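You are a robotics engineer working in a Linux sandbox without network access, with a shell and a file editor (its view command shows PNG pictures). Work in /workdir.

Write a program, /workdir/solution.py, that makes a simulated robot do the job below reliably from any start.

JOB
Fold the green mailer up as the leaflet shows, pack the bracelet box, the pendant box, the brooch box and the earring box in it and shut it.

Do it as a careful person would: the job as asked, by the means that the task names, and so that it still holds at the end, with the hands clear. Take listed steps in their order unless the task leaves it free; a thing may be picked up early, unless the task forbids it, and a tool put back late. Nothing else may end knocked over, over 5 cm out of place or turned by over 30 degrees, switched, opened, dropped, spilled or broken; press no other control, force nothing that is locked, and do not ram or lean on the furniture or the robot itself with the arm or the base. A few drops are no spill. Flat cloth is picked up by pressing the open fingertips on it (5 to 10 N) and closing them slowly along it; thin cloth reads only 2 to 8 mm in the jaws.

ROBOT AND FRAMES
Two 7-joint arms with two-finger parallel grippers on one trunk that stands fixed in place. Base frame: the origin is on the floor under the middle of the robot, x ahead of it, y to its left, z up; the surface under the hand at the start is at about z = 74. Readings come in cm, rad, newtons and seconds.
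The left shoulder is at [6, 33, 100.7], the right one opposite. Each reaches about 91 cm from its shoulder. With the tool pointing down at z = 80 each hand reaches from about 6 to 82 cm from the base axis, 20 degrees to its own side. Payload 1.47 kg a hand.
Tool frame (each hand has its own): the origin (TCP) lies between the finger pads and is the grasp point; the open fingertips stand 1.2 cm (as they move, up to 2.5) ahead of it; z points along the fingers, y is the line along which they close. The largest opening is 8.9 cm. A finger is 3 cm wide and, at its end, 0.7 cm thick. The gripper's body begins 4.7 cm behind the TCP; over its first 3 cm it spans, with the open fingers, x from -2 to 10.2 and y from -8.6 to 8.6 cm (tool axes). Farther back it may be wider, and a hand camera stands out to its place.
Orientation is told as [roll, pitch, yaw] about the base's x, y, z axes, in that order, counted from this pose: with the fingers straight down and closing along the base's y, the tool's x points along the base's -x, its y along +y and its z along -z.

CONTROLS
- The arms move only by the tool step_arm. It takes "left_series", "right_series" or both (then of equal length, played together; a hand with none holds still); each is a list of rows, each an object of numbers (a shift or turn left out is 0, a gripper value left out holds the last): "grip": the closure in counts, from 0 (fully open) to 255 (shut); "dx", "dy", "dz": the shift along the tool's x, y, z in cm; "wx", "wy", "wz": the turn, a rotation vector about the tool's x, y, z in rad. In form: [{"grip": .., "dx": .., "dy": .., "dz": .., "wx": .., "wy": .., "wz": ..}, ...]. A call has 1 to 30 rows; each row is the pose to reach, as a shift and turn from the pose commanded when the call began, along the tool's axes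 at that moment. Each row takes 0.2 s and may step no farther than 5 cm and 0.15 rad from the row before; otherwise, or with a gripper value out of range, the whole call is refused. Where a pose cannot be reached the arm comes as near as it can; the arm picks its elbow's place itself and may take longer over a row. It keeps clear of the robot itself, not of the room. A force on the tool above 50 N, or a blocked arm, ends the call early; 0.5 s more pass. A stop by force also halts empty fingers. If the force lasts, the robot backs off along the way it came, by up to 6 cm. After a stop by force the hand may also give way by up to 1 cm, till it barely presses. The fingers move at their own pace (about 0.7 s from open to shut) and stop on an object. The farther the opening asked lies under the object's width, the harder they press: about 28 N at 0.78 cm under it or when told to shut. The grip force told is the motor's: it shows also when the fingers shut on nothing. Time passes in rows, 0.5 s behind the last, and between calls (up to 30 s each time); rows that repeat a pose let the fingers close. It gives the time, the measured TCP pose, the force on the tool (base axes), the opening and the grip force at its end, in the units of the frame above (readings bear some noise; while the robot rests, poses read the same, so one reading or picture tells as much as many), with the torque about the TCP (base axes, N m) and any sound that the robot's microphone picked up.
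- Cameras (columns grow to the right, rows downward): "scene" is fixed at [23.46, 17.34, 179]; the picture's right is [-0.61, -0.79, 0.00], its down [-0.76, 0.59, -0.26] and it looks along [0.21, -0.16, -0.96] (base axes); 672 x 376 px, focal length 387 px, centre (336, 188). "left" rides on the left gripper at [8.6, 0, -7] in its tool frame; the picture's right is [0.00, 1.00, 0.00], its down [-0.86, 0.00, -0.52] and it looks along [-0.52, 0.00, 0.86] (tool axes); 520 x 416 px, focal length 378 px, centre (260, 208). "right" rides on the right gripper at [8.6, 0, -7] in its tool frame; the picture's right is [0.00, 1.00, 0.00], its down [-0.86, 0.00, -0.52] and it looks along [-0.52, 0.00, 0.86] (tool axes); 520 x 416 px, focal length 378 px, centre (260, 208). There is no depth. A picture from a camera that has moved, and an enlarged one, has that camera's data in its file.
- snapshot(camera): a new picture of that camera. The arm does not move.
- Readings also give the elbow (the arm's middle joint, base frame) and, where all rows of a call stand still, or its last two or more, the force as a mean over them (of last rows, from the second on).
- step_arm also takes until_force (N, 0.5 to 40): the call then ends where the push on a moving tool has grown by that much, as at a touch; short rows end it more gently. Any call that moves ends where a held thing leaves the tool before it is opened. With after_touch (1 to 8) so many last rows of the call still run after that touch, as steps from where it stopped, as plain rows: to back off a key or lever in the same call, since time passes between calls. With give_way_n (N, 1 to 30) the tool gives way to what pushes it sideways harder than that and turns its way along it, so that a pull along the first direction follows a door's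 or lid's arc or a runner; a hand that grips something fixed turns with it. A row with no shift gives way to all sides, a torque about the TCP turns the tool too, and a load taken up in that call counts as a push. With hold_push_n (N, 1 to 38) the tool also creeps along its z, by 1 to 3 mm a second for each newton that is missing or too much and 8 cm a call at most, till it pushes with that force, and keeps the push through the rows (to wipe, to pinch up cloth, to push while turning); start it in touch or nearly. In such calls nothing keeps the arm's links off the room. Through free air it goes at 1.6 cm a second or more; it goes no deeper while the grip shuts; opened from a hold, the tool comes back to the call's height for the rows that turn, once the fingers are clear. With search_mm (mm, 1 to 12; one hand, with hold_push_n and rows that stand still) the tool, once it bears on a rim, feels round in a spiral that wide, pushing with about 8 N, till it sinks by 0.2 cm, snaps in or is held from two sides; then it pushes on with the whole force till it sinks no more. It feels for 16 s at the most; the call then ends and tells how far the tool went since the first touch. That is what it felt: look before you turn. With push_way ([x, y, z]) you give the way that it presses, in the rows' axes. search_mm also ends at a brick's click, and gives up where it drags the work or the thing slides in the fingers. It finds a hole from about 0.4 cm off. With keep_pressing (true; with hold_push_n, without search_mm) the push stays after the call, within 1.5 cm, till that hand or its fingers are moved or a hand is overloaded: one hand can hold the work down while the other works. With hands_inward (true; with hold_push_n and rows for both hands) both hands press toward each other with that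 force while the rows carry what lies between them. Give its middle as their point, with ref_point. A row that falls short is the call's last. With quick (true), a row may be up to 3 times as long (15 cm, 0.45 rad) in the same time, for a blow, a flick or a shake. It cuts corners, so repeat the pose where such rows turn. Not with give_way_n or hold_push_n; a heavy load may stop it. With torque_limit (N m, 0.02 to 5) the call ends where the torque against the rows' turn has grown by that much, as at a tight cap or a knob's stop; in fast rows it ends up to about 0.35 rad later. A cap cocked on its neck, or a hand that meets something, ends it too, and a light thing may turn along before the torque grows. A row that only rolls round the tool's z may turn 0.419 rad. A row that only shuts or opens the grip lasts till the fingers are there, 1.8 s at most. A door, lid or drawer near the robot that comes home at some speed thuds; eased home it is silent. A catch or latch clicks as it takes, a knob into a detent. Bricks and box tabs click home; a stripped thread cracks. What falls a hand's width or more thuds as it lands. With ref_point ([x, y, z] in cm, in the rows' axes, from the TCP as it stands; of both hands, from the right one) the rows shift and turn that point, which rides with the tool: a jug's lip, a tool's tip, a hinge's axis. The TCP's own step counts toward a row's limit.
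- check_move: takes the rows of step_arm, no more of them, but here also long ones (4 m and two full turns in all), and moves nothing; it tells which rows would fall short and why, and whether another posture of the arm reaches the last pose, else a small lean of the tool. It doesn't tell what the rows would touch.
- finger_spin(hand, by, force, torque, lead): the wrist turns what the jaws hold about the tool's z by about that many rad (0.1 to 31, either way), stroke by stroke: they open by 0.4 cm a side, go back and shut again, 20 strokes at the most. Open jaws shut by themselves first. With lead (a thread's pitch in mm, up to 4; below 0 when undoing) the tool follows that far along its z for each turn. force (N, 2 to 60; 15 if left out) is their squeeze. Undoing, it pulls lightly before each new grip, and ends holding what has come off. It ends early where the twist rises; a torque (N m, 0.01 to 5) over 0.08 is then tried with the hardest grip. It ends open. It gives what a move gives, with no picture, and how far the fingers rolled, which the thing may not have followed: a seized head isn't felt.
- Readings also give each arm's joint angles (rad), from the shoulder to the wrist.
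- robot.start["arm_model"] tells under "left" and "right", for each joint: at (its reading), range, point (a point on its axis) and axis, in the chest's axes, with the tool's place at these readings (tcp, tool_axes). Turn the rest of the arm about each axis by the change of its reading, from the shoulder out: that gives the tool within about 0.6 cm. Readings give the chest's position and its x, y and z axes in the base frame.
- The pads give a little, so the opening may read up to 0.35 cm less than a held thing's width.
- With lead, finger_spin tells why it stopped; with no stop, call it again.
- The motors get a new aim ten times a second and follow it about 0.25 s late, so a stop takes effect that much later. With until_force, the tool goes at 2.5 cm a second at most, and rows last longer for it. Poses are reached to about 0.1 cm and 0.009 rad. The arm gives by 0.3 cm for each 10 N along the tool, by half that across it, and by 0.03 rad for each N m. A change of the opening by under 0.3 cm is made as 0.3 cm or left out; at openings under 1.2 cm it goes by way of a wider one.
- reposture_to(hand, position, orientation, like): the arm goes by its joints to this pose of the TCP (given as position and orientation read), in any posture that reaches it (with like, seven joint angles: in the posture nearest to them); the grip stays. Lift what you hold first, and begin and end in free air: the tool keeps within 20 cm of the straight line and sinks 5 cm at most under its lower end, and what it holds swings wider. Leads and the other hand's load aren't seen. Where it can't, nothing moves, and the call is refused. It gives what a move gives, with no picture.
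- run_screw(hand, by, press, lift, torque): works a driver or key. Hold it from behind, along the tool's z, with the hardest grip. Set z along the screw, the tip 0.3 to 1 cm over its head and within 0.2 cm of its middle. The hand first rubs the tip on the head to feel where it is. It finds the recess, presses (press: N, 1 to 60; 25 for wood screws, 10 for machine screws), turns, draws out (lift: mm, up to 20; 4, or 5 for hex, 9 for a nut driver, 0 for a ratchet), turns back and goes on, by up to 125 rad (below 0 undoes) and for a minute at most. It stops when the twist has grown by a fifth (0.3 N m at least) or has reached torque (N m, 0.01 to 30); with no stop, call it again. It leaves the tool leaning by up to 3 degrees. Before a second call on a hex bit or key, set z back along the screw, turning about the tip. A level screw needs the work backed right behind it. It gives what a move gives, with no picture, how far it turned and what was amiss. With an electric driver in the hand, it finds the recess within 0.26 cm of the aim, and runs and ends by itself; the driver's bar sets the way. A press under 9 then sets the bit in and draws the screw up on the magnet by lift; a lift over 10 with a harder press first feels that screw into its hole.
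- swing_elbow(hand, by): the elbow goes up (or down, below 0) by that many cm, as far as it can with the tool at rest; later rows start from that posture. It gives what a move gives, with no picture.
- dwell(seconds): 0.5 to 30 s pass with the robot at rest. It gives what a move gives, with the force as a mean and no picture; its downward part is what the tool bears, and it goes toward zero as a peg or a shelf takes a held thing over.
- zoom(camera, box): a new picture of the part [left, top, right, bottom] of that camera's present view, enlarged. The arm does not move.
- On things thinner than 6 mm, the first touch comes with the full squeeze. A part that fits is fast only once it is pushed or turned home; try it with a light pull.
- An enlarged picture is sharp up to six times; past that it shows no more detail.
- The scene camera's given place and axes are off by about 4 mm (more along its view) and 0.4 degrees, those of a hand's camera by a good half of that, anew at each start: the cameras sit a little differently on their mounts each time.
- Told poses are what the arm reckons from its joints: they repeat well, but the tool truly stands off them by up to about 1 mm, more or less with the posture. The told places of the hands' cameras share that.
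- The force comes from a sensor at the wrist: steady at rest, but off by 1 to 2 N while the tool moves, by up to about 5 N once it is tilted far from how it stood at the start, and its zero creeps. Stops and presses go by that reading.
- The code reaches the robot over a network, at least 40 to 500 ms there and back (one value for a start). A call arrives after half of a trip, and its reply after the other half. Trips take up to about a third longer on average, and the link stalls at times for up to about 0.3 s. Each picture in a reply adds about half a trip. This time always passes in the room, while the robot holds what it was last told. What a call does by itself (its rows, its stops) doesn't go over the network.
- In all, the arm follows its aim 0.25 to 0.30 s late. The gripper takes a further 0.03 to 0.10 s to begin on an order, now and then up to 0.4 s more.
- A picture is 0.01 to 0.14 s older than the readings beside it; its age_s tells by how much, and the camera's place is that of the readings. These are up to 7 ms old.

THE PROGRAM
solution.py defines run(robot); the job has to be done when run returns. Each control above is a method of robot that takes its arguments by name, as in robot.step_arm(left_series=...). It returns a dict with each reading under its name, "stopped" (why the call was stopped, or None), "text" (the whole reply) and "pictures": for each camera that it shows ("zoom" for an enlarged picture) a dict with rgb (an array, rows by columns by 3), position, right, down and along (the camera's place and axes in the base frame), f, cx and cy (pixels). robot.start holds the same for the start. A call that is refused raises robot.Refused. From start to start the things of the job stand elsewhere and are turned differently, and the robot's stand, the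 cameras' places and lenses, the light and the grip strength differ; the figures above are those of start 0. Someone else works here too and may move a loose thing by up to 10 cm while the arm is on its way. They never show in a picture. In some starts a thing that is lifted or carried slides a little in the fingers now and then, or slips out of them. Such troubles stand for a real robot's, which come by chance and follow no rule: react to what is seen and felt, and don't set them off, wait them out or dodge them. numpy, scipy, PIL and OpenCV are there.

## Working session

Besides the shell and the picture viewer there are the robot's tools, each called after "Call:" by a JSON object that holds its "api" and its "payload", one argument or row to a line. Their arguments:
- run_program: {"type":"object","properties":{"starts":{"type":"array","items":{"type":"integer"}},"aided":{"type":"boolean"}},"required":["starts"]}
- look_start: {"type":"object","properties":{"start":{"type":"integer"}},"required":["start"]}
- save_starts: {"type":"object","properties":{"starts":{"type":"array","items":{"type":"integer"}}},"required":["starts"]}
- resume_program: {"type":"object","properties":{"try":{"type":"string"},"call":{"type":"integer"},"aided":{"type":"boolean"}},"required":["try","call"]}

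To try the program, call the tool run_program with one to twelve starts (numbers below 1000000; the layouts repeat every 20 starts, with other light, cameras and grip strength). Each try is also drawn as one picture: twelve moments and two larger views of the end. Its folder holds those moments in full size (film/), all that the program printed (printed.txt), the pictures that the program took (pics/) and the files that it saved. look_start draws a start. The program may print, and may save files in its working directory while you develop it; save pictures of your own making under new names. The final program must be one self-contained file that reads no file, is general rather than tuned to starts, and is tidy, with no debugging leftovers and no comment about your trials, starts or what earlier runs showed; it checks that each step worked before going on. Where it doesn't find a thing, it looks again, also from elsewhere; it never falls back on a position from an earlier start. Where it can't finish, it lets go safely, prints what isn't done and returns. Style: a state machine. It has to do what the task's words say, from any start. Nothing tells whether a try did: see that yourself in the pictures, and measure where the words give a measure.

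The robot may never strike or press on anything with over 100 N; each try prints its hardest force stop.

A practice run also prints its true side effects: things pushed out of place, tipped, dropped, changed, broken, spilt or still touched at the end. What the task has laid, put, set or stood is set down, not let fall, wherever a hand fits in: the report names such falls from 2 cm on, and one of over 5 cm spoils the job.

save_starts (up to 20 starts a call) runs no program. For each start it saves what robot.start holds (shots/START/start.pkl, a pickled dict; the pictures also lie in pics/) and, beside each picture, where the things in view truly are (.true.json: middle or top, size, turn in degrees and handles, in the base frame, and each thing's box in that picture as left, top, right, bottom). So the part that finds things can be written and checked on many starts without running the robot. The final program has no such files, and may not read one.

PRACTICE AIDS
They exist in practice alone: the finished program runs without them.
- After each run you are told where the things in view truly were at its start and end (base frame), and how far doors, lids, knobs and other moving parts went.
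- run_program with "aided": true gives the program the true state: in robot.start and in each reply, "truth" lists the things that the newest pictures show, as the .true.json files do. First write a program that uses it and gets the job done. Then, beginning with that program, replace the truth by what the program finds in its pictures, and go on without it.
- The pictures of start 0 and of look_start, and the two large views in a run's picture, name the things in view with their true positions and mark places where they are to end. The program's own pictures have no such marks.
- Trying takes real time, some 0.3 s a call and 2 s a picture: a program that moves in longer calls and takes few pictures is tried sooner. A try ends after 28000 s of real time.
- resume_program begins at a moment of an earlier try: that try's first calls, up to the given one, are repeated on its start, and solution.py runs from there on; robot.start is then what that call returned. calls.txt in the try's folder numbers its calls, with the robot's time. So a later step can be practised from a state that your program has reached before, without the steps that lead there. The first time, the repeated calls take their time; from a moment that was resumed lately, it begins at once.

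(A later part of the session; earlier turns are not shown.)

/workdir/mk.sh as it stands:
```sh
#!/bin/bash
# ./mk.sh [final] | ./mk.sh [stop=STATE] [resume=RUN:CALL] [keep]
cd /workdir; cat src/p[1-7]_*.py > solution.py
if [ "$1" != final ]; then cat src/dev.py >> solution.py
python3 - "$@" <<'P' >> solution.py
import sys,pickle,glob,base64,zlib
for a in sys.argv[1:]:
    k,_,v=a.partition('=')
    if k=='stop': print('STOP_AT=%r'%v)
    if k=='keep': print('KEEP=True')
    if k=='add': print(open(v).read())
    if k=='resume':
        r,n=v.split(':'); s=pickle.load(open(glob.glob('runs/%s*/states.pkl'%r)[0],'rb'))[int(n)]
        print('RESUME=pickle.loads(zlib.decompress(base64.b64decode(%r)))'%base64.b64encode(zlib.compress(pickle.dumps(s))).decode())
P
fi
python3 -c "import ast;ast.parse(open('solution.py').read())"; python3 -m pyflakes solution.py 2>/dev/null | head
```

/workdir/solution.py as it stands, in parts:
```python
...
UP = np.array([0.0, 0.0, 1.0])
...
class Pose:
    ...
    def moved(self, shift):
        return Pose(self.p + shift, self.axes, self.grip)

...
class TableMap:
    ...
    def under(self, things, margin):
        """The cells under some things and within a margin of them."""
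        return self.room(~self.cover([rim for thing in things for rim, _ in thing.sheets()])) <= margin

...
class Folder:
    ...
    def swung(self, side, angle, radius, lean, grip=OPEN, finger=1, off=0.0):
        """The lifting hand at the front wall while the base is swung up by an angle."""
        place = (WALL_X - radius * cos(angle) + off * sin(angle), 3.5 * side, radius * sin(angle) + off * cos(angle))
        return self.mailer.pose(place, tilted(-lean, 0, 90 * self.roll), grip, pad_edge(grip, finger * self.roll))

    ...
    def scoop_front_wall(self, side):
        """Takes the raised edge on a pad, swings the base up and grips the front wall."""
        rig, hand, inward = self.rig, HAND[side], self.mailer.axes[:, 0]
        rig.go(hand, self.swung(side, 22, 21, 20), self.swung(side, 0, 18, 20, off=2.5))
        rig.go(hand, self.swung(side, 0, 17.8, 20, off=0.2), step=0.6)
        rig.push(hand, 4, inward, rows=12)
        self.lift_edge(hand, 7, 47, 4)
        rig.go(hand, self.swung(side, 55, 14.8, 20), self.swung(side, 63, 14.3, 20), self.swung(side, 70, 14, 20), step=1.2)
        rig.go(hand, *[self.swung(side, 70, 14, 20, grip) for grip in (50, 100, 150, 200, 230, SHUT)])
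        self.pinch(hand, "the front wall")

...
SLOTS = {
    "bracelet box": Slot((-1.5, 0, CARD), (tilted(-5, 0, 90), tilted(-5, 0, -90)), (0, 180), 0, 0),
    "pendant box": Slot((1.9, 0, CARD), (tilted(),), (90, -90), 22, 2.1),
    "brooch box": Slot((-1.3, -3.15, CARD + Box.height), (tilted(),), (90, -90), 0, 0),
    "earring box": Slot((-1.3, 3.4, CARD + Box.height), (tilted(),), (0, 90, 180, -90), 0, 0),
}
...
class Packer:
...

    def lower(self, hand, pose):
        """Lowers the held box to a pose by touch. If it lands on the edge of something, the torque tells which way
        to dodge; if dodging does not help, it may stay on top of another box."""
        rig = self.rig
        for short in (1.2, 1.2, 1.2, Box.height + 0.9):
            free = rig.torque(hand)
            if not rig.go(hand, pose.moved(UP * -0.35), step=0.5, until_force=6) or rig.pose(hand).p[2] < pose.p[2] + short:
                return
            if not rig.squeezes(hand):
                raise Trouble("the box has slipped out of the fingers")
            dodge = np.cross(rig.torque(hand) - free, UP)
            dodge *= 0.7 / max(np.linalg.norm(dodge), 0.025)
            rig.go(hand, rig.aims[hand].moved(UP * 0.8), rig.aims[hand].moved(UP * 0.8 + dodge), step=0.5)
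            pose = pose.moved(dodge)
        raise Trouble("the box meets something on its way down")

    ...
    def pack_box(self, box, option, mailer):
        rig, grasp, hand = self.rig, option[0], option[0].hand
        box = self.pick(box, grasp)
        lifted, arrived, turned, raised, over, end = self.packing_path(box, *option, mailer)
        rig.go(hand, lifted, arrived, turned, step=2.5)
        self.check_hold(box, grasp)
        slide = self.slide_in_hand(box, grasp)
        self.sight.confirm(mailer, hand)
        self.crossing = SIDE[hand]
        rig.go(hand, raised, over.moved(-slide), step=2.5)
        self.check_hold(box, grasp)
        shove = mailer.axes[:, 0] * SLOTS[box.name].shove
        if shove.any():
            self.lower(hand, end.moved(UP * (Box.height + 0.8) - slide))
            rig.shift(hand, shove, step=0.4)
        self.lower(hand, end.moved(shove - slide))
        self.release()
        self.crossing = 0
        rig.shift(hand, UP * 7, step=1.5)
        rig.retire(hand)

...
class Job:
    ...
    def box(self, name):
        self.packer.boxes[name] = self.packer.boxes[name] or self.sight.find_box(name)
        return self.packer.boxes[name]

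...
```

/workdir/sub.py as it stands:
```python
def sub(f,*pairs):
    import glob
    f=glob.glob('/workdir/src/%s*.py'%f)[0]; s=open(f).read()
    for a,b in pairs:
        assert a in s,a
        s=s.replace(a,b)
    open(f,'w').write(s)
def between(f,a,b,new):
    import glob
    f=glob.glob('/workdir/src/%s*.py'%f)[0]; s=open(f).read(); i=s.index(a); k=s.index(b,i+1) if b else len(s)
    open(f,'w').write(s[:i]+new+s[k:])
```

View /workdir/runs/091_start4/film.png

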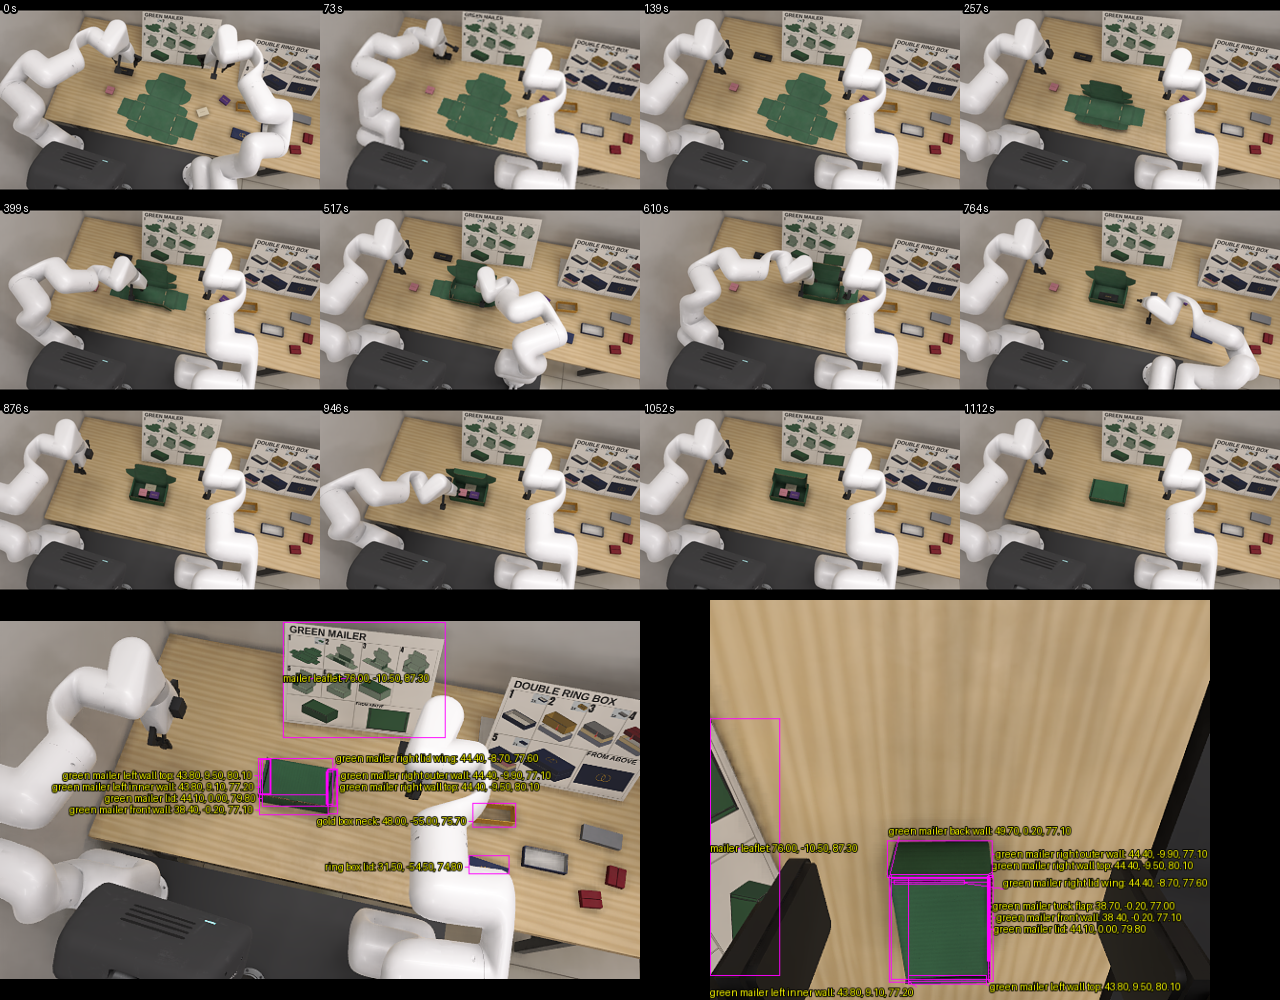

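```bash
cd /workdir && awk '/^BREAK_IN/{p=1} /^BACK_WALL/{p=0} p' runs/091_start8/trace.txt | cut -c1-150 | head -70; echo; awk '/^BREAK_IN/{p=1} /^BACK_WALL/{p=0} p' runs/091_start5/trace.txt | cut -c1-150 | head -24
```

```text
BREAK_IN #60 t131
   seen [ 44.8   7.7 -11.4] L0.97 err [ 0.  -0.  -0.4] fr 0(0) ba -0(0) ba -0
   truth 
   marks -0.1 -0.8 0.5 0.4
   #64 repo r 0 [ 8.36  0.15 26.26] F [-0.7  0.6  0.5] w8.89 | [-0.04 -0.    0.1 ] 0 
   #65 step r 9 [8.45 0.97 4.61] F [-0.3  0.5  0.4] w0.00 | [-0.04 -0.    0.1 ] 0 
   #68 step r 3 [8.45 0.94 1.14] F [-0.9  0.2  0.7] w0.00 | [-0.04 -0.    0.1 ] 0 
   #69 step r 8 [8.45 1.06 0.71] F [-5.5 -8.7 28.2] w0.00 hold_=28 | [0.04 0.12 0.2 ] 0 
   #70 repo l 0 [-8.    3.44 25.79] F [-0.   0.2  0.1] w8.89 | [0.04 0.12 0.2 ] 0 
   #71 step l 10 [-7.86  3.61  0.96] F [0.2 0.  0.1] w8.89 | [0.04 0.12 0.2 ] 0 
   #72 step l 3 [-7.85  3.55  0.3 ] F [0.  0.4 2.4] w8.89 | [0.04 0.12 0.2 ] 0 
   #73 step l 10 [-6.95  3.56  0.22] F [-9.7  0.8  5.6] w8.93 hold_=10 | [0.14 0.14 0.2 ] 0 
   #74 step l 15 [-4.26  3.69  9.19] F [-6.5  2.6  2.2] w8.93 hold_=10 | [0.89 0.31 2.9 ] -1 fr=8.0 ba=28.4 Lo=2.6 Ro=2.6
   MOVED #74 green mailer [45.0, 7.8, 74.2] [45.9, 7.8, 76.9]
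   #75 step l 3 [-8.92  3.54  9.3 ] F [ 0.3 -0.   0.3] w8.89 | [0.18 0.27 0.6 ] -1 ba=4.1
   MOVED #75 green mailer [45.9, 7.8, 76.9] [45.2, 7.9, 74.6]
   #76 step l 5 [-8.13  3.5   4.  ] F [-0.   0.2  0.4] w8.89 | [0.18 0.27 0.6 ] -1 ba=4.2
   #77 step l 4 [-8.01  3.54  1.7 ] F [-0.1  0.2  0.5] w8.89 | [0.18 0.27 0.6 ] -1 ba=4.2
   #78 step l 12 [-7.56  3.52  1.58] F [-4.3 -0.1  7.4] w8.93 hold_=4 | [0.18 0.27 0.6 ] -1 ba=4.2
   #79 step l 10 [-6.03  3.56  7.31] F [-5.3  0.9  1.3] w8.93 hold_=4 | [0.5  0.23 2.  ] -1 fr=2.6 ba=18.8 Lo=2.9 Ro=3.0
   #80 step l 10 [-2.94  3.56 12.58] F [-6.9  1.8  4.3] w8.93 hold_=4 | [1.4  0.31 3.6 ] -1 fr=6.8 ba=37.5 Lo=3.0 Ro=3.2
   MOVED #80 green mailer [45.5, 7.8, 76.0] [46.4, 7.7, 77.6]
   #81 step l 8 [ 5.13  3.55 14.9 ] F [0.1 0.2 0.5] w8.89 | [0.28 0.29 1.  ] -1 fr=13.3 ba=8.3 Lo=1.8 Ro=1.9
   MOVED #81 green mailer [46.4, 7.7, 77.6] [45.3, 7.9, 75.0]
   #82 step l 6 [ 1.04  3.53 13.35] F [0.2 0.2 0.5] w0.00 | [0.28 0.29 1.  ] -1 fr=13.3 ba=8.3 Lo=1.8 Ro=1.9
   #83 step l 1 [ 1.01  3.52 13.38] F [0.1 0.1 0.6] w0.00 | [0.28 0.29 1.  ] -1 fr=13.3 ba=8.3 Lo=1.8 Ro=1.9
  !! Trouble('the fingers read 0.00 cm on the front wall') #83
   #84 step l 5 [-1.38  3.49 19.94] F [0.  0.  0.9] w0.00 | [0.28 0.29 1.  ] -1 fr=13.3 ba=8.3 Lo=1.8 Ro=1.9
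   #85 step l 3 [-1.84  3.58 25.85] F [0.1 0.  0.3] w8.89 | [0.28 0.29 1.  ] -1 fr=13.3 ba=8.3 Lo=1.8 Ro=1.9
   #86 repo l 0 [-7.06 20.34 27.83] F [ 0.2 -0.1  0.3] w8.89 | [0.28 0.29 1.  ] -1 fr=13.3 ba=8.3 Lo=1.8 Ro=1.9
   #87 step r 5 [ 8.23 -4.18  3.87] F [-0.7  0.6  1. ] w0.00 | [-0.15 -1.63  1.1 ] 0 fr=13.3 ba=9.1 Lo~1.8
   MOVED #87 green mailer [45.3, 7.9, 75.0] [44.5, 6.1, 75.1]
   #88 step r 7 [ 8.22 -5.1  26.21] F [-0.6  0.6  0.6] w8.89 | [-0.15 -1.63  1.1 ] 0 fr=13.3 ba=9.1 Lo~1.8
   #89 repo r 0 [  4.34 -36.57  27.78] F [0.1 0.5 0.1] w8.89 | [-0.15 -1.63  1.1 ] 0 fr=13.3 ba~9.1
BREAK_IN #89 t198
   seen [ 44.4   6.1 -10.5] L0.98 err [-0.1  0.   0.5] fr 12(13) ba 9 ba 10
   truth fr=13.3 ba~9.1
   marks 0.1 -0.6 0.4 0.5
   #93 repo l 0 [ 8.36 -0.13 26.15] F [-0.2 -0.9  0. ] w8.89 | [0.06 0.   1.1 ] -0 fr=13.3 ba=9.1
   #94 step l 9 [ 8.28 -1.05  4.61] F [-0.5 -1.  -0.1] w0.00 | [0.06 0.   1.1 ] -0 fr=13.3 ba=9.1
   #97 step l 3 [ 8.35 -1.    1.22] F [-0.2 -1.2  0. ] w0.00 | [0.06 0.   1.1 ] -0 fr=13.3 ba=9.1
   #98 step l 8 [ 8.34 -1.    0.71] F [-10.6   4.3  27.6] w0.00 hold_=28 | [0.06 0.   1.  ] -0 fr=13.3 ba=9.1 Lo=1.7 Ro=1.6
   #99 repo r 0 [-7.93 -3.51 25.79] F [-0.   0.2  0. ] w8.89 | [0.06 0.   1.  ] -0 fr=13.3 ba=9.1 Lo=1.7 Ro=1.7
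   #100 step r 10 [-7.79 -3.44  0.99] F [-0.5  0.6  0.9] w8.89 | [0.06 0.   0.8 ] -0 fr=13.3 ba=6.4
   #101 step r 3 [-7.74 -3.45  0.29] F [0.6 0.7 1.6] w8.89 | [-0.03 -0.02  0.3 ] -0 fr=13.3 ba=2.0
   #102 step r 10 [-6.53 -3.41  0.25] F [-6.7 -1.8  3.8] w8.93 hold_=10 | [0.26 0.04 0.3 ] -0 fr=14.5
   #103 step r 15 [-3.07 -3.48  9.01] F [-3.4 -0.   1. ] w8.89 hold_=10 | [ 0.53 -0.01  3.  ] 1 fr=27.5 ba=29.6 Lo=3.2 Ro=3.1
   MOVED #103 green mailer [44.7, 6.1, 74.3] [45.5, 5.9, 77.0]
   #104 step r 3 [-7.9  -3.47  8.99] F [-0.3  0.6 -0.2] w8.89 | [-0.17 -0.04  0.9 ] 1 fr=15.1 ba=8.0 Lo=1.8 Ro=1.8
   MOVED #104 green mailer [45.5, 5.9, 77.0] [44.8, 6.0, 74.9]
   #105 step r 5 [-8.23 -3.42  4.05] F [-0.3  0.7 -0.2] w8.89 | [-0.17 -0.04  0.9 ] 1 fr=15.1 ba=8.0 Lo=1.8 Ro=1.8
   #106 step r 4 [-8.02 -3.54  1.66] F [-0.1  0.4  0.1] w8.89 | [-0.17 -0.04  0.9 ] 1 fr=15.1 ba=8.0 Lo=1.8 Ro=1.8
   #107 step r 12 [-5.94 -3.49  1.73] F [-0.4  0.5  0. ] w8.89 hold_=4 | [-0.17 -0.04  0.9 ] 1 fr=15.1 ba=8.0 Lo=1.8 Ro=1.8
   #108 step r 10 [-3.44 -3.43  7.22] F [-1.5  0.1 -0.5] w8.89 hold_=4 | [ 0.43 -0.03  2.6 ] 1 fr=19.2 ba=25.9 Lo=3.3 Ro=3.2
   MOVED #108 green mailer [44.8, 6.0, 74.9] [45.4, 5.9, 76.6]
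   #109 step r 10 [ 0.66 -3.48 11.58] F [-1.7  0.9 -0.6] w8.89 hold_=4 | [ 1.45 -0.04  4.1 ] 1 fr=24.5 ba=44.2 Lo=3.4 Ro=3.3
   MOVED #109 green mailer [45.4, 5.9, 76.6] [46.4, 5.7, 78.1]
   #110 step r 6 [ 4.9  -3.34 14.94] F [-4.   0.6  2.2] w8.89 | [ 3.08 -0.05  5.4 ] 1 fr=26.2 ba=64.7 Lbe=-1.7 Lo=2.9 Rbe=-1.6 Ro=2.9
   MOVED #110 green mailer [46.4, 5.7, 78.1] [48.0, 5.4, 79.4]
   #111 step r 6 [ 0.66 -3.45 13.26] F [-5.7 -1.7  0.7] w0.32 | [ 3.61 -0.15  5.5 ] 2 fr=3.4 ba=67.5 Lbe=-1.9 Lo=2.8 Rbe=-1.9 Ro=2.7
   #112 step r 1 [ 0.65 -3.45 13.25] F [-5.8 -1.3  0.6] w0.32 | [ 3.61 -0.15  5.5 ] 2 fr=3.5 ba=67.4 Lbe=-1.9 Lo=2.8 Rbe=-1.9 Ro=2.7
   #113 step r 7 [-1.16 -3.53 12.25] F [ 3.8  2.9 -9.6] w0.32 | [ 2.79 -0.1   5.  ] 2 fr=13.2 ba=55.5 Lo=2.9 Ro=2.8
   #114 step l 3 [ 8.01 -1.08  0.88] F [ 1.4 -2.2  3.6] w0.00 | [ 2.38 -0.08  5.3 ] 1 fr=10.9 ba=57.3 li=1.9 Ro=2.6
   #115 step l 8 [ 7.92 -0.21 26.01] F [-0.3 -1.1  0.3] w8.89 | [ 3.12 -0.24  5.6 ] 1 fr=17.2 ba=48.3 li~1.9
   #116 repo l 0 [-7.13 22.1  27.72] F [ 0.2 -0.1  0.4] w8.89 | [ 3.12 -0.24  5.7 ] 1 fr=17.6 ba=47.7 li~1.9
   #117 step r 9 [-6.55 -3.55  2.99] F [-0.4  0.4  2.6] w0.29 | [ 0.06 -0.2   0.4 ] 1 fr=67.6 ba=30.6 li~1.9
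   MOVED #117 green mailer [48.0, 5.2, 79.7] [45.0, 5.8, 74.4]
   #118 step r 16 [ -5.68 -10.72   3.01] F [-0.2  1.3  1.4] w0.32 | [ 0.15 -6.18  0.4 ] 11 fr=67.9 ba=30.2 li~1.9
   MOVED #118 green mailer [45.0, 5.8, 74.4] [44.0, -0.1, 74.4]
   #119 step r 2 [-7.07 -3.51  2.74] F [-0.6  0.1  1.2] w0.29 | [ 0.  -0.2  0.4] 0 fr=56.2 ba=30.1 li~1.9

BREAK_IN #70 t136
   seen [42.2 -2.6 11.9] L0.97 err [-0.  -0.1 -0.1] fr 0(0) ba -0(-0) ba -0
   truth 
   marks -0.2 0.2 0.5 0.5
   #71 repo l 0 [ 8.48 -0.1  26.17] F [0.3 0.9 0.1] w8.83 | [0.04 0.07 0.1 ] 0 
   #72 step l 9 [ 8.27 -1.    4.51] F [ 0.3  0.1 -0.2] w0.00 | [0.04 0.07 0.1 ] 0 
   #75 step l 3 [ 8.28 -0.98  1.18] F [ 0.3  0.3 -0.1] w0.00 | [0.04 0.07 0.1 ] 0 
   #76 step l 8 [ 8.3  -1.05  0.69] F [-4.1  7.5 28.1] w0.00 hold_=28 | [ 0.02 -0.03  0.2 ] 0 
   #77 repo r 0 [-7.93 -3.46 25.76] F [-0.4 -0.   0. ] w8.88 | [ 0.02 -0.03  0.2 ] 0 
   #78 step r 10 [-7.91 -3.5   1.02] F [-0.2 -0.2  0. ] w8.88 | [ 0.02 -0.03  0.2 ] 0 
   #79 step r 3 [-7.84 -3.48  0.31] F [-0.4 -1.3  3. ] w8.88 | [ 0.02 -0.03  0.2 ] 0 
   #80 step r 10 [-6.98 -3.47  0.24] F [-9.6 -0.9  3.7] w8.93 hold_=10 | [ 0.11 -0.05  0.2 ] 0 
   #81 step r 15 [-4.24 -3.54  9.29] F [-5.  -1.7  1. ] w8.88 hold_=10 | [ 0.92 -0.14  2.9 ] 0 fr=8.2 ba=28.7 Lo=3.1 Ro=2.9
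   MOVED #81 green mailer [42.3, -2.6, 74.2] [43.2, -2.5, 76.9]
   #82 step r 3 [-8.98 -3.53  9.36] F [ 0.   0.  -0.4] w8.88 | [ 0.21 -0.09  0.6 ] 0 ba=4.1
   MOVED #82 green mailer [43.2, -2.5, 76.9] [42.5, -2.6, 74.6]
   #83 step r 5 [-8.15 -3.56  3.97] F [-0.3 -0.   0.4] w8.88 | [ 0.19 -0.19  0.6 ] 0 ba=4.2
   #84 step r 4 [-8.01 -3.47  1.66] F [-0.5 -0.2  0.7] w8.83 | [ 0.19 -0.19  0.6 ] 0 ba=4.2
   #85 step r 12 [-6.78 -3.46  1.66] F [-3.5 -0.9  0.6] w8.88 hold_=4 | [ 0.19 -0.19  0.6 ] 0 ba=4.3
   #86 step r 10 [-5.29 -3.49  7.41] F [-3.2 -0.7  0. ] w8.88 hold_=4 | [ 0.61 -0.17  2.4 ] 0 fr=3.3 ba=23.1 Lo=3.5 Ro=3.3
   MOVED #86 green mailer [42.5, -2.7, 74.6] [42.9, -2.6, 76.4]
   #87 step r 10 [-1.67 -3.47 12.23] F [-2.8 -0.4  0.4] w8.88 hold_=4 | [ 1.72 -0.2   4.  ] 0 fr=5.3 ba=43.0 Lo=3.6 Ro=3.4
   MOVED #87 green mailer [42.9, -2.6, 76.4] [44.0, -2.4, 78.0]
   #88 step r 7 [ 4.82 -3.55 14.77] F [-6.8 -0.9  1.8] w8.88 | [ 3.66 -0.21  5.5 ] 0 fr=8.7 ba=66.6 Lbe=-1.9 Lo=3.0 Rbe=-1.9 Ro=2.9
```

```bash
cd /workdir && for f in runs/07[5-9]*/trace.txt runs/09*/trace.txt; do grep -m1 -E "step [lr] 12 .*hold_=4 " $f | sed -E 's/.*step (.) 12 (\[[^]]*\]) F (\[[^]]*\]).*(ba[=~][0-9.]*).*/\1 \2 \3 \4/' | sed "s#^#$(dirname $f | cut -c6-) #"; done
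```

```text
075_start0 r [-6.63 -3.46  1.78] [-4.2  0.3  0.2] ba=4.2
075_start1 r [-6.71 -3.46  1.76] [-4.3  1.4  0.6] ba=4.5
075_start2 l [-6.7   3.43  1.83] [-4.  -2.1  0. ] ba=5.1
075_start3 l [-6.7   3.43  1.69] [-4.  -0.7  0.2] ba=4.3
075_start4 l [-6.74  3.51  1.7 ] [-4.5  1.3  0.1] ba=4.2
075_start5 l [-6.9   3.5   1.71] [-0.9  1.8  2.8] ba=4.2
075_start7 l [-6.68  3.51  1.77] [-3.8 -0.   0.4] ba=4.6
075_start8 l [-6.76  3.48  1.66] [-3.5 -0.1  4.7] ba=4.1
076_start14 l [-6.5   3.48  1.72] [-3.6 -0.2  0.4] ba=4.5
076_start17 l [-6.78  3.47  1.67] [-4.8  0.3  1.2] ba=4.1
076_start2 l [-6.74  3.43  1.88] [-3.9 -1.5  0.1] ba=5.2
076_start3 l [-6.7   3.39  1.69] [-4.2 -0.6 -0.5] ba=4.3
076_start4 l [-6.75  3.49  1.73] [-2.   0.3 -0.3] ba=4.3
076_start5 r [-6.79 -3.42  1.75] [-3.7 -1.2  0.3] ba=4.3
076_start7 l [-6.63  3.48  1.8 ] [-4.   0.3  0.5] ba=4.7
076_start8 l [-6.72  3.55  1.67] [-3.9 -0.2  4.5] ba=4.1
077_start10 r [-6.8  -3.5   1.77] [-2.4 -0.3 -0.3] ba=4.4
077_start11 l [-6.8   3.44  1.67] [-5.1 -0.1  2.9] ba=3.1
077_start12 r [-6.72 -3.46  1.75] [-4.7 -0.6  0.8] ba=4.3
077_start15 r [-6.64 -3.4   1.69] [-4.  -0.7  0.6] ba=4.5
077_start16 l [-7.2   3.47  1.7 ] [-0.7 -0.3  0.7] ba=3.9
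077_start18 l [-6.7   3.53  1.66] [-4.8  0.2  2.1] ba=4.0
077_start19 l [-6.64  3.45  1.69] [-4.4  0.6  1.2] ba=4.0
077_start7 l [-6.73  3.46  1.79] [-3.8  0.1  0.3] ba=4.6
079_start10 r [-7.09 -3.56  1.71] [-1.3 -0.2  0.3] ba=4.3
079_start15 r [-6.68 -3.46  1.73] [-4.1 -0.7  0.4] ba=4.6
079_start16 l [-7.2   3.51  1.71] [-1.1 -0.7  0.4] ba=4.0
079_start20 r [-6.65 -3.46  1.75] [-4.3 -0.2  0.2] ba=4.9
079_start26 l [-6.76  3.46  1.65] [-3.4 -0.1  0.5] ba=4.3
079_start29 l [-6.74  3.46  1.74] [-3.9  0.2  0.3] ba=4.6
079_start33 l [-6.69  3.45  1.68] [-4.4  0.8  1.2] ba=4.2
079_start41 r [-7.02 -3.45  1.66] [-1.4  0.5  3. ] ba=4.5
091_start10 r [-6.76 -3.46  1.7 ] [-0.5 -0.1 -0.4] ba=4.3
091_start119 l [-6.65  3.49  1.66] [-4.  -0.2  0.5] ba=4.1
091_start2 l [-6.71  3.48  1.78] [-3.8 -1.2  0.3] ba=4.9
091_start3 l [-6.66  3.49  1.67] [-4.1 -0.4 -0.5] ba=4.2
091_start4 l [-6.75  3.46  1.71] [-4.   0.9  0.8] ba=4.3
091_start5 r [-6.78 -3.46  1.66] [-3.5 -0.9  0.6] ba=4.3
091_start7 l [-6.68  3.44  1.74] [-4.2  0.4  0.4] ba=4.5
091_start8 l [-7.56  3.52  1.58] [-4.3 -0.1  7.4] ba=4.2
```

```bash
cd /workdir && cat > ed.py <<'E'
exec(open('sub.py').read())
sub('p4',('self.swung(side, 0, 17.8, 20, off=0.2)','self.swung(side, 0, 17.8, 20, off=0.42)'))
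sub('p6',
('''    def lower(self, hand, pose):
        """Lowers the held box to a pose by touch. If it lands on the edge of something, the torque tells which way
        to dodge; if dodging does not help, it may stay on top of another box."""''',
'''    def lower(self, hand, pose, beyond=0.35):
        """Lowers the held box by touch to a pose, or a little beyond it. If it lands on the edge of something, the torque
        tells which way to dodge; if dodging does not help, it may stay on top of another box."""'''),
('pose.moved(UP * -0.35), step=0.5, until_force=6) or','pose.moved(UP * -beyond), step=0.5, until_force=6) or'),
('rig, grasp, hand = self.rig, option[0], option[0].hand\n        box = self.pick','rig, grasp, hand, slot = self.rig, option[0], option[0].hand, SLOTS[box.name]\n        box = self.pick'),
('''        shove = mailer.axes[:, 0] * SLOTS[box.name].shove
        if shove.any():''','''        shove = mailer.axes[:, 0] * slot.shove
        if slot.shove:'''),
('self.lower(hand, end.moved(shove - slide))','self.lower(hand, end.moved(shove - slide), beyond=slot.place[2])'))
E
python3 ed.py && ./mk.sh final && wc -l solution.py && rm -rf src_v8 && cp -r src src_v8
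```

```text
2060 solution.py
```

Call:
{"api": "run_program", "payload": {
  "starts": [120,121,122,123,124,125,126,127,128,129]
}}

```text
start 120: the program ran to its end; ended at 1193 s after 555 calls; force stops 0; side effects: none; picture: runs/092_start120/film.png
truly, at the start (base frame, cm): green mailer middle [35.7, 1.6, 74.1], turned -126.0 degrees; bracelet box middle [36.1, 38.7, 74.8], turned -138.0 degrees; green mailer inside top [36.1, 1.3, 74.3], turned -126.0 degrees; pendant box middle [59.0, -26.3, 74.8], turned 133.0 degrees; brooch box middle [29.7, -32.3, 74.8], turned -165.0 degrees; earring box middle [60.0, 17.8, 74.8], turned -160.0 degrees; gold box neck middle [48.0, -45.0, 75.7], turned -84.0 degrees; green mailer tuck flap middle [56.2, -13.1, 74.1], turned to -0.0 degrees (shut 90.0, open 0.0); green mailer right lid wing middle [43.3, -17.3, 74.1], turned to 0.0 degrees (shut 90.0, open 0.0); green mailer left inner wall middle [47.0, 17.3, 74.1], turned to 0.0 degrees (shut 90.0, open 0.0); green mailer left wall top middle [45.1, 14.6, 74.1], turned to 0.0 degrees (shut 90.0, open 0.0); green mailer left front ear middle [35.9, 16.2, 74.1], turned to -0.0 degrees (shut 90.0, open 0.0); green mailer lid middle [49.6, -8.4, 74.1], turned to -0.0 degrees (shut 90.0, open 0.0); green mailer left outer wall middle [43.2, 12.0, 74.1], turned to -0.0 degrees (shut 90.0, open 0.0); green mailer left back ear middle [49.6, 6.4, 74.1], turned to 0.0 degrees (shut 90.0, open 0.0); green mailer right back ear middle [35.6, -13.1, 74.1], turned to 0.0 degrees (shut 90.0, open 0.0)
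truly, at the end (base frame, cm): green mailer left wall top middle [43.3, 9.9, 80.1], turned to 84.6 degrees (shut 90.0, open 0.0); green mailer right wall top middle [43.6, -9.1, 80.1], turned to 89.0 degrees (shut 90.0, open 0.0); green mailer left outer wall middle [43.3, 10.3, 77.1], turned to 89.6 degrees (shut 90.0, open 0.0); gold box neck middle [48.0, -45.0, 75.7], turned -84.0 degrees; green mailer left lid wing middle [43.3, 9.2, 77.7], turned to 89.0 degrees (shut 90.0, open 0.0); green mailer left inner wall middle [43.3, 9.6, 77.2], turned to 94.7 degrees (shut 90.0, open 0.0); green mailer right outer wall middle [43.6, -9.4, 77.1], turned to 89.5 degrees (shut 90.0, open 0.0); green mailer right lid wing middle [43.6, -8.3, 77.6], turned to 89.0 degrees (shut 90.0, open 0.0); green mailer right inner wall middle [43.6, -8.7, 77.2], turned to 90.3 degrees (shut 90.0, open 0.0); ring box lid middle [31.5, -44.5, 74.8], turned -97.0 degrees; green mailer lid middle [43.5, 0.4, 79.8], turned to 91.1 degrees (shut 90.0, open 0.0); green mailer front wall middle [37.8, 0.3, 77.1], turned to 89.1 degrees (shut 90.0, open 0.0); green mailer tuck flap middle [38.1, 0.3, 77.0], turned to 88.4 degrees (shut 90.0, open 0.0); green mailer back wall middle [49.0, 0.5, 77.1], turned to 91.3 degrees (shut 90.0, open 0.0); ring box base middle [38.0, -60.0, 75.0], turned -90.0 degrees
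truly, parts that move: green mailer tuck flap turns from 90 (shut) to 0 (open) degrees: -0 at the start, -0 to 138.6 on the way, 88.4 at the end; green mailer right lid wing turns from 90 (shut) to 0 (open) degrees: 0 at the start, 0 to 170.8 on the way, 89 at the end; green mailer left inner wall turns from 90 (shut) to 0 (open) degrees: 0 at the start, 0 to 109.4 on the way, 94.7 at the end; green mailer left wall top turns from 90 (shut) to 0 (open) degrees: 0 at the start, 0 to 97.6 on the way, 84.6 at the end; green mailer left front ear turns from 90 (shut) to 0 (open) degrees: -0 at the start, -41.8 to 152.5 on the way, 89.5 at the end; green mailer lid turns from 90 (shut) to 0 (open) degrees: -0 at the start, -8.8 to 91.1 on the way, 91.1 at the end; green mailer left outer wall turns from 90 (shut) to 0 (open) degrees: -0 at the start, -0 to 90.5 on the way, 89.6 at the end; green mailer left back ear turns from 90 (shut) to 0 (open) degrees: 0 at the start, -35.5 to 144.5 on the way, 89.5 at the end
Trying to pack the boxes: the mailer has moved.
Trying to pack the boxes: the pendant box is no longer under the hand.

start 121: the program ran to its end; ended at 1081 s after 523 calls; force stops 0; side effects: none; picture: runs/092_start121/film.png
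truly, at the start (base frame, cm): green mailer middle [36.1, 9.5, 74.1], turned -128.0 degrees; bracelet box middle [41.1, 40.5, 74.8], turned 122.0 degrees; green mailer inside top [36.5, 9.3, 74.3], turned -128.0 degrees; pendant box middle [37.0, -15.2, 74.8], turned -74.0 degrees; brooch box middle [60.1, -19.7, 74.8], turned -24.0 degrees; earring box middle [57.7, 34.8, 74.8], turned 77.0 degrees; green mailer right lid wing middle [42.8, -9.6, 74.1], turned to 0.0 degrees (shut 90.0, open 0.0); green mailer lid middle [49.5, -1.0, 74.1], turned to -0.0 degrees (shut 90.0, open 0.0); green mailer tuck flap middle [55.8, -6.1, 74.1], turned to -0.0 degrees (shut 90.0, open 0.0); green mailer right back ear middle [35.3, -5.1, 74.1], turned to 0.0 degrees (shut 90.0, open 0.0); green mailer back wall middle [42.9, 4.2, 74.1], turned to -0.0 degrees (shut 90.0, open 0.0); green mailer left lid wing middle [56.3, 7.4, 74.1], turned to 0.0 degrees (shut 90.0, open 0.0); green mailer right outer wall middle [28.2, -0.5, 74.1], turned to -0.0 degrees (shut 90.0, open 0.0); green mailer right wall top middle [26.2, -3.1, 74.1], turned to 0.0 degrees (shut 90.0, open 0.0); green mailer left front ear middle [36.9, 24.2, 74.1], turned to -0.0 degrees (shut 90.0, open 0.0); green mailer left inner wall middle [48.1, 24.7, 74.1], turned to 0.0 degrees (shut 90.0, open 0.0)
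truly, at the end (base frame, cm): green mailer right wall top middle [43.9, -9.5, 80.1], turned to 88.8 degrees (shut 90.0, open 0.0); green mailer left wall top middle [43.4, 9.6, 80.1], turned to 89.3 degrees (shut 90.0, open 0.0); ring box lid middle [36.5, -39.5, 74.8], turned -97.0 degrees; gold box neck middle [53.0, -40.0, 75.7], turned -84.0 degrees; green mailer right outer wall middle [43.9, -9.8, 77.1], turned to 89.5 degrees (shut 90.0, open 0.0); green mailer left outer wall middle [43.4, 9.9, 77.1], turned to 89.5 degrees (shut 90.0, open 0.0); green mailer right lid wing middle [43.9, -8.7, 77.6], turned to 89.0 degrees (shut 90.0, open 0.0); green mailer left lid wing middle [43.4, 8.8, 77.7], turned to 89.0 degrees (shut 90.0, open 0.0); green mailer right inner wall middle [43.9, -9.1, 77.2], turned to 90.5 degrees (shut 90.0, open 0.0); green mailer left inner wall middle [43.4, 9.2, 77.2], turned to 90.0 degrees (shut 90.0, open 0.0); green mailer lid middle [43.7, 0.0, 79.8], turned to 91.2 degrees (shut 90.0, open 0.0); ring box base middle [43.0, -55.0, 75.0], turned -90.0 degrees; green mailer front wall middle [37.9, -0.1, 77.1], turned to 89.2 degrees (shut 90.0, open 0.0); green mailer tuck flap middle [38.2, -0.1, 77.0], turned to 88.4 degrees (shut 90.0, open 0.0); green mailer back wall middle [49.2, 0.2, 77.1], turned to 91.2 degrees (shut 90.0, open 0.0); mailer leaflet middle [78.9, 14.6, 87.3], turned -86.0 degrees
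truly, parts that move: green mailer right lid wing turns from 90 (shut) to 0 (open) degrees: 0 at the start, 0 to 167.9 on the way, 89 at the end; green mailer lid turns from 90 (shut) to 0 (open) degrees: -0 at the start, -8.8 to 91.2 on the way, 91.2 at the end; green mailer tuck flap turns from 90 (shut) to 0 (open) degrees: -0 at the start, -0 to 138.4 on the way, 88.4 at the end; green mailer right back ear turns from 90 (shut) to 0 (open) degrees: 0 at the start, -32.9 to 145.5 on the way, 89.5 at the end; green mailer back wall turns from 90 (shut) to 0 (open) degrees: -0 at the start, -0 to 150.5 on the way, 91.2 at the end; green mailer left lid wing turns from 90 (shut) to 0 (open) degrees: 0 at the start, 0 to 169.3 on the way, 89 at the end; green mailer right outer wall turns from 90 (shut) to 0 (open) degrees: -0 at the start, -0 to 90.4 on the way, 89.5 at the end; green mailer right wall top turns from 90 (shut) to 0 (open) degrees: 0 at the start, -0.4 to 98.9 on the way, 88.8 at the end

start 122: the program ran to its end; ended at 1047 s after 473 calls; force stops 0; side effects: none; picture: runs/092_start122/film.png
truly, at the start (base frame, cm): green mailer middle [34.1, -12.5, 74.1], turned -68.0 degrees; bracelet box middle [67.2, 14.8, 74.8], turned 159.0 degrees; green mailer inside top [34.5, -12.3, 74.3], turned -68.0 degrees; pendant box middle [45.2, -45.1, 74.8], turned 163.0 degrees; brooch box middle [65.0, -22.7, 74.8], turned -111.0 degrees; earring box middle [56.4, 17.7, 74.8], turned -19.0 degrees; green mailer left lid wing middle [46.0, 3.9, 74.1], turned to 0.0 degrees (shut 90.0, open 0.0); green mailer left back ear middle [37.6, 1.8, 74.1], turned to 0.0 degrees (shut 90.0, open 0.0); green mailer right inner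 wall middle [41.2, -30.4, 74.1], turned to 0.0 degrees (shut 90.0, open 0.0); green mailer right wall top middle [40.0, -27.4, 74.1], turned to 0.0 degrees (shut 90.0, open 0.0); green mailer right outer wall middle [38.8, -24.4, 74.1], turned to -0.0 degrees (shut 90.0, open 0.0); green mailer lid middle [49.9, -6.2, 74.1], turned to -0.0 degrees (shut 90.0, open 0.0); green mailer left inner wall middle [27.0, 5.5, 74.1], turned to 0.0 degrees (shut 90.0, open 0.0); green mailer left wall top middle [28.2, 2.5, 74.1], turned to 0.0 degrees (shut 90.0, open 0.0); green mailer right back ear middle [46.4, -20.5, 74.1], turned to 0.0 degrees (shut 90.0, open 0.0); green mailer tuck flap middle [57.4, -3.2, 74.1], turned to -0.0 degrees (shut 90.0, open 0.0)
truly, at the end (base frame, cm): green mailer right wall top middle [44.3, -12.6, 80.0], turned to 91.2 degrees (shut 90.0, open 0.0); green mailer right outer wall middle [44.4, -12.9, 77.1], turned to 89.5 degrees (shut 90.0, open 0.0); green mailer right lid wing middle [44.4, -11.8, 77.6], turned to 89.0 degrees (shut 90.0, open 0.0); green mailer right inner wall middle [44.3, -12.2, 77.1], turned to 88.1 degrees (shut 90.0, open 0.0); green mailer left wall top middle [44.3, 6.5, 80.1], turned to 87.4 degrees (shut 90.0, open 0.0); green mailer left outer wall middle [44.3, 6.8, 77.1], turned to 89.5 degrees (shut 90.0, open 0.0); green mailer left lid wing middle [44.3, 5.7, 77.7], turned to 89.0 degrees (shut 90.0, open 0.0); green mailer left inner wall middle [44.3, 6.1, 77.2], turned to 91.9 degrees (shut 90.0, open 0.0); green mailer lid middle [44.3, -3.1, 79.8], turned to 91.1 degrees (shut 90.0, open 0.0); green mailer front wall middle [38.6, -3.1, 77.1], turned to 89.1 degrees (shut 90.0, open 0.0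); green mailer tuck flap middle [38.9, -3.1, 77.0], turned to 88.4 degrees (shut 90.0, open 0.0); green mailer back wall middle [49.9, -3.0, 77.1], turned to 91.3 degrees (shut 90.0, open 0.0); ring box lid middle [36.5, -59.5, 74.8], turned -97.0 degrees; gold box neck middle [53.0, -60.0, 75.7], turned -84.0 degrees
truly, parts that move: green mailer left lid wing turns from 90 (shut) to 0 (open) degrees: 0 at the start, 0 to 170.8 on the way, 89 at the end; green mailer left back ear turns from 90 (shut) to 0 (open) degrees: 0 at the start, -37.7 to 145.4 on the way, 89.5 at the end; green mailer right inner wall turns from 90 (shut) to 0 (open) degrees: 0 at the start, -0.2 to 107.7 on the way, 88.1 at the end; green mailer right wall top turns from 90 (shut) to 0 (open) degrees: 0 at the start, -0.5 to 99 on the way, 91.2 at the end; green mailer right outer wall turns from 90 (shut) to 0 (open) degrees: -0 at the start, -0 to 90.4 on the way, 89.5 at the end; green mailer lid turns from 90 (shut) to 0 (open) degrees: -0 at the start, -9.1 to 91.2 on the way, 91.1 at the end; green mailer left inner wall turns from 90 (shut) to 0 (open) degrees: 0 at the start, 0 to 108.7 on the way, 91.9 at the end; green mailer left wall top turns from 90 (shut) to 0 (open) degrees: 0 at the start, -0.5 to 98.7 on the way, 87.4 at the end

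start 123: the program ran to its end; ended at 833 s after 362 calls; force stops 0; side effects: none; picture: runs/092_start123/film.png
truly, at the start (base frame, cm): green mailer middle [35.1, -8.5, 74.1], turned -88.0 degrees; bracelet box middle [56.9, 22.5, 74.8], turned 169.0 degrees; green mailer inside top [35.5, -8.5, 74.3], turned -88.0 degrees; pendant box middle [26.7, -38.7, 74.8], turned 5.0 degrees; brooch box middle [45.8, -32.0, 74.8], turned 108.0 degrees; earring box middle [29.1, 17.2, 74.8], turned -61.0 degrees; green mailer left back ear middle [43.2, 3.7, 74.1], turned to 0.0 degrees (shut 90.0, open 0.0); green mailer left lid wing middle [51.9, 2.8, 74.1], turned to 0.0 degrees (shut 90.0, open 0.0); green mailer left wall top middle [34.6, 7.6, 74.1], turned to 0.0 degrees (shut 90.0, open 0.0); green mailer left inner wall middle [34.5, 10.8, 74.1], turned to 0.0 degrees (shut 90.0, open 0.0); green mailer left outer wall middle [34.7, 4.3, 74.1], turned to -0.0 degrees (shut 90.0, open 0.0); green mailer right wall top middle [35.5, -24.6, 74.1], turned to 0.0 degrees (shut 90.0, open 0.0); green mailer right back ear middle [43.8, -20.3, 74.1], turned to 0.0 degrees (shut 90.0, open 0.0); green mailer right outer wall middle [35.4, -21.3, 74.1], turned to -0.0 degrees (shut 90.0, open 0.0); green mailer right inner wall middle [35.6, -27.8, 74.1], turned to 0.0 degrees (shut 90.0, open 0.0); green mailer back wall middle [43.7, -8.3, 74.1], turned to -0.0 degrees (shut 90.0, open 0.0)
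truly, at the end (base frame, cm): green mailer middle [43.7, -3.5, 74.1], turned -90.0 degrees; bracelet box middle [57.2, 40.9, 74.8], turned 170.0 degrees; green mailer inside top [44.1, -3.5, 74.3], turned -90.0 degrees; pendant box middle [26.7, -38.7, 74.8], turned 5.0 degrees; brooch box middle [46.1, -36.9, 74.8], turned 108.0 degrees; earring box middle [39.5, 28.5, 74.8], turned -62.0 degrees; green mailer right lid wing middle [49.5, -14.4, 85.6], turned to 0.1 degrees (shut 90.0, open 0.0); green mailer right wall top middle [43.7, -13.0, 80.0], turned to 91.1 degrees (shut 90.0, open 0.0); green mailer tuck flap middle [49.6, -3.5, 93.6], turned to 1.0 degrees (shut 90.0, open 0.0); green mailer left lid wing middle [49.6, 7.3, 85.6], turned to 0.2 degrees (shut 90.0, open 0.0); green mailer right outer wall middle [43.7, -13.3, 77.1], turned to 89.5 degrees (shut 90.0, open 0.0); green mailer right inner wall middle [43.7, -12.6, 77.1], turned to 88.2 degrees (shut 90.0, open 0.0); green mailer lid middle [49.6, -3.5, 85.5], turned to -0.1 degrees (shut 90.0, open 0.0); green mailer left wall top middle [43.8, 6.0, 80.1], turned to 88.9 degrees (shut 90.0, open 0.0); green mailer left outer wall middle [43.8, 6.4, 77.1], turned to 89.5 degrees (shut 90.0, open 0.0); green mailer left front ear middle [40.6, 6.1, 77.0], turned to 89.5 degrees (shut 90.0, open 0.0)
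truly, parts that move: green mailer left back ear turns from 90 (shut) to 0 (open) degrees: 0 at the start, -36.5 to 145.2 on the way, 89.5 at the end; green mailer left lid wing turns from 90 (shut) to 0 (open) degrees: 0 at the start, 0 to 0.2 on the way, 0.2 at the end; green mailer left wall top turns from 90 (shut) to 0 (open) degrees: 0 at the start, 0 to 98.8 on the way, 88.9 at the end; green mailer left inner wall turns from 90 (shut) to 0 (open) degrees: 0 at the start, 0 to 108.8 on the way, 90.4 at the end; green mailer left outer wall turns from 90 (shut) to 0 (open) degrees: -0 at the start, -0 to 90.5 on the way, 89.5 at the end; green mailer right wall top turns from 90 (shut) to 0 (open) degrees: 0 at the start, -0.5 to 99.1 on the way, 91.1 at the end; green mailer right back ear turns from 90 (shut) to 0 (open) degrees: 0 at the start, -36.5 to 146.9 on the way, 89.5 at the end; green mailer right outer wall turns from 90 (shut) to 0 (open) degrees: -0 at the start, -0 to 90.4 on the way, 89.5 at the end
Trying to pack the boxes: the bracelet box is no longer under the hand.
Trying to pack the boxes: no hand can shift the bracelet box.
Trying to pack the boxes: no hand can shift the bracelet box.
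Trying to pack the boxes: no hand can shift the bracelet box.
Not done: pack the boxes; fold the tuck flap and the wings; shut the lid.

start 124: the program ran to its end; ended at 1173 s after 525 calls; force stops 0; side effects: none; picture: runs/092_start124/film.png
truly, at the start (base frame, cm): green mailer middle [31.3, -7.6, 74.1], turned -98.0 degrees; bracelet box middle [55.4, 17.9, 74.8], turned -92.0 degrees; green mailer inside top [31.7, -7.6, 74.3], turned -98.0 degrees; pendant box middle [39.9, -31.6, 74.8], turned -60.0 degrees; brooch box middle [49.7, -42.8, 74.8], turned -119.0 degrees; earring box middle [41.6, 22.4, 74.8], turned 85.0 degrees; green mailer left back ear middle [41.3, 3.1, 74.1], turned to 0.0 degrees (shut 90.0, open 0.0); green mailer left lid wing middle [49.8, 0.8, 74.1], turned to 0.0 degrees (shut 90.0, open 0.0); green mailer right lid wing middle [46.7, -20.7, 74.1], turned to 0.0 degrees (shut 90.0, open 0.0); green mailer left wall top middle [33.5, 8.3, 74.1], turned to 0.0 degrees (shut 90.0, open 0.0); green mailer left outer wall middle [33.1, 5.1, 74.1], turned to -0.0 degrees (shut 90.0, open 0.0); green mailer left inner wall middle [34.0, 11.5, 74.1], turned to 0.0 degrees (shut 90.0, open 0.0); green mailer right back ear middle [38.0, -20.6, 74.1], turned to 0.0 degrees (shut 90.0, open 0.0); green mailer back wall middle [39.8, -8.8, 74.1], turned to -0.0 degrees (shut 90.0, open 0.0); green mailer lid middle [48.2, -10.0, 74.1], turned to -0.0 degrees (shut 90.0, open 0.0); green mailer tuck flap middle [56.2, -11.1, 74.1], turned to -0.0 degrees (shut 90.0, open 0.0)
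truly, at the end (base frame, cm): green mailer left wall top middle [43.8, 9.6, 80.1], turned to 85.8 degrees (shut 90.0, open 0.0); green mailer right wall top middle [43.9, -9.4, 80.0], turned to 90.9 degrees (shut 90.0, open 0.0); green mailer left outer wall middle [43.8, 9.9, 77.1], turned to 89.5 degrees (shut 90.0, open 0.0); green mailer right outer wall middle [43.9, -9.8, 77.1], turned to 89.5 degrees (shut 90.0, open 0.0); green mailer left lid wing middle [43.9, 8.8, 77.7], turned to 89.0 degrees (shut 90.0, open 0.0); green mailer left inner wall middle [43.9, 9.2, 77.2], turned to 93.5 degrees (shut 90.0, open 0.0); green mailer right lid wing middle [43.9, -8.6, 77.6], turned to 89.0 degrees (shut 90.0, open 0.0); green mailer right inner wall middle [43.9, -9.0, 77.1], turned to 88.4 degrees (shut 90.0, open 0.0); green mailer lid middle [43.9, 0.1, 79.8], turned to 91.2 degrees (shut 90.0, open 0.0); gold box neck middle [48.0, -55.0, 75.7], turned -84.0 degrees; green mailer front wall middle [38.2, 0.1, 77.1], turned to 89.2 degrees (shut 90.0, open 0.0); green mailer tuck flap middle [38.5, 0.1, 77.0], turned to 88.4 degrees (shut 90.0, open 0.0); ring box lid middle [31.5, -54.5, 74.8], turned -97.0 degrees; green mailer back wall middle [49.5, 0.1, 77.1], turned to 91.2 degrees (shut 90.0, open 0.0); mailer leaflet middle [76.0, -10.5, 87.3], turned -85.0 degrees
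truly, parts that move: green mailer left back ear turns from 90 (shut) to 0 (open) degrees: 0 at the start, -38 to 146.7 on the way, 89.5 at the end; green mailer left lid wing turns from 90 (shut) to 0 (open) degrees: 0 at the start, 0 to 169.7 on the way, 89 at the end; green mailer right lid wing turns from 90 (shut) to 0 (open) degrees: 0 at the start, 0 to 170.5 on the way, 89 at the end; green mailer left wall top turns from 90 (shut) to 0 (open) degrees: 0 at the start, 0 to 98.7 on the way, 85.8 at the end; green mailer left outer wall turns from 90 (shut) to 0 (open) degrees: -0 at the start, -0 to 90.5 on the way, 89.5 at the end; green mailer left inner wall turns from 90 (shut) to 0 (open) degrees: 0 at the start, 0 to 109 on the way, 93.5 at the end; green mailer right back ear turns from 90 (shut) to 0 (open) degrees: 0 at the start, -38 to 147.3 on the way, 89.5 at the end; green mailer back wall turns from 90 (shut) to 0 (open) degrees: -0 at the start, -0 to 151.8 on the way, 91.2 at the end

start 125: the program ran to its end; ended at 1015 s after 495 calls; force stops 0; side effects: none; picture: runs/092_start125/film.png
truly, at the start (base frame, cm): green mailer middle [42.2, -2.5, 74.1], turned -78.0 degrees; bracelet box middle [49.5, 31.2, 74.8], turned -60.0 degrees; green mailer inside top [42.6, -2.5, 74.3], turned -78.0 degrees; pendant box middle [56.6, -24.4, 74.8], turned 57.0 degrees; brooch box middle [47.0, -36.0, 74.8], turned 129.0 degrees; earring box middle [62.6, 21.2, 74.8], turned -123.0 degrees; green mailer right inner wall middle [46.2, -21.4, 74.1], turned to 0.0 degrees (shut 90.0, open 0.0); green mailer right wall top middle [45.5, -18.3, 74.1], turned to 0.0 degrees (shut 90.0, open 0.0); green mailer right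 outer wall middle [44.8, -15.1, 74.1], turned to -0.0 degrees (shut 90.0, open 0.0); green mailer left inner wall middle [38.2, 16.4, 74.1], turned to 0.0 degrees (shut 90.0, open 0.0); green mailer left wall top middle [38.8, 13.2, 74.1], turned to 0.0 degrees (shut 90.0, open 0.0); green mailer left back ear middle [48.0, 11.0, 74.1], turned to 0.0 degrees (shut 90.0, open 0.0); green mailer left outer wall middle [39.5, 10.0, 74.1], turned to -0.0 degrees (shut 90.0, open 0.0); green mailer right front ear middle [36.4, -16.0, 74.1], turned to -0.0 degrees (shut 90.0, open 0.0); green mailer right back ear middle [53.0, -12.5, 74.1], turned to 0.0 degrees (shut 90.0, open 0.0); green mailer left lid wing middle [56.7, 11.7, 74.1], turned to 0.0 degrees (shut 90.0, open 0.0)
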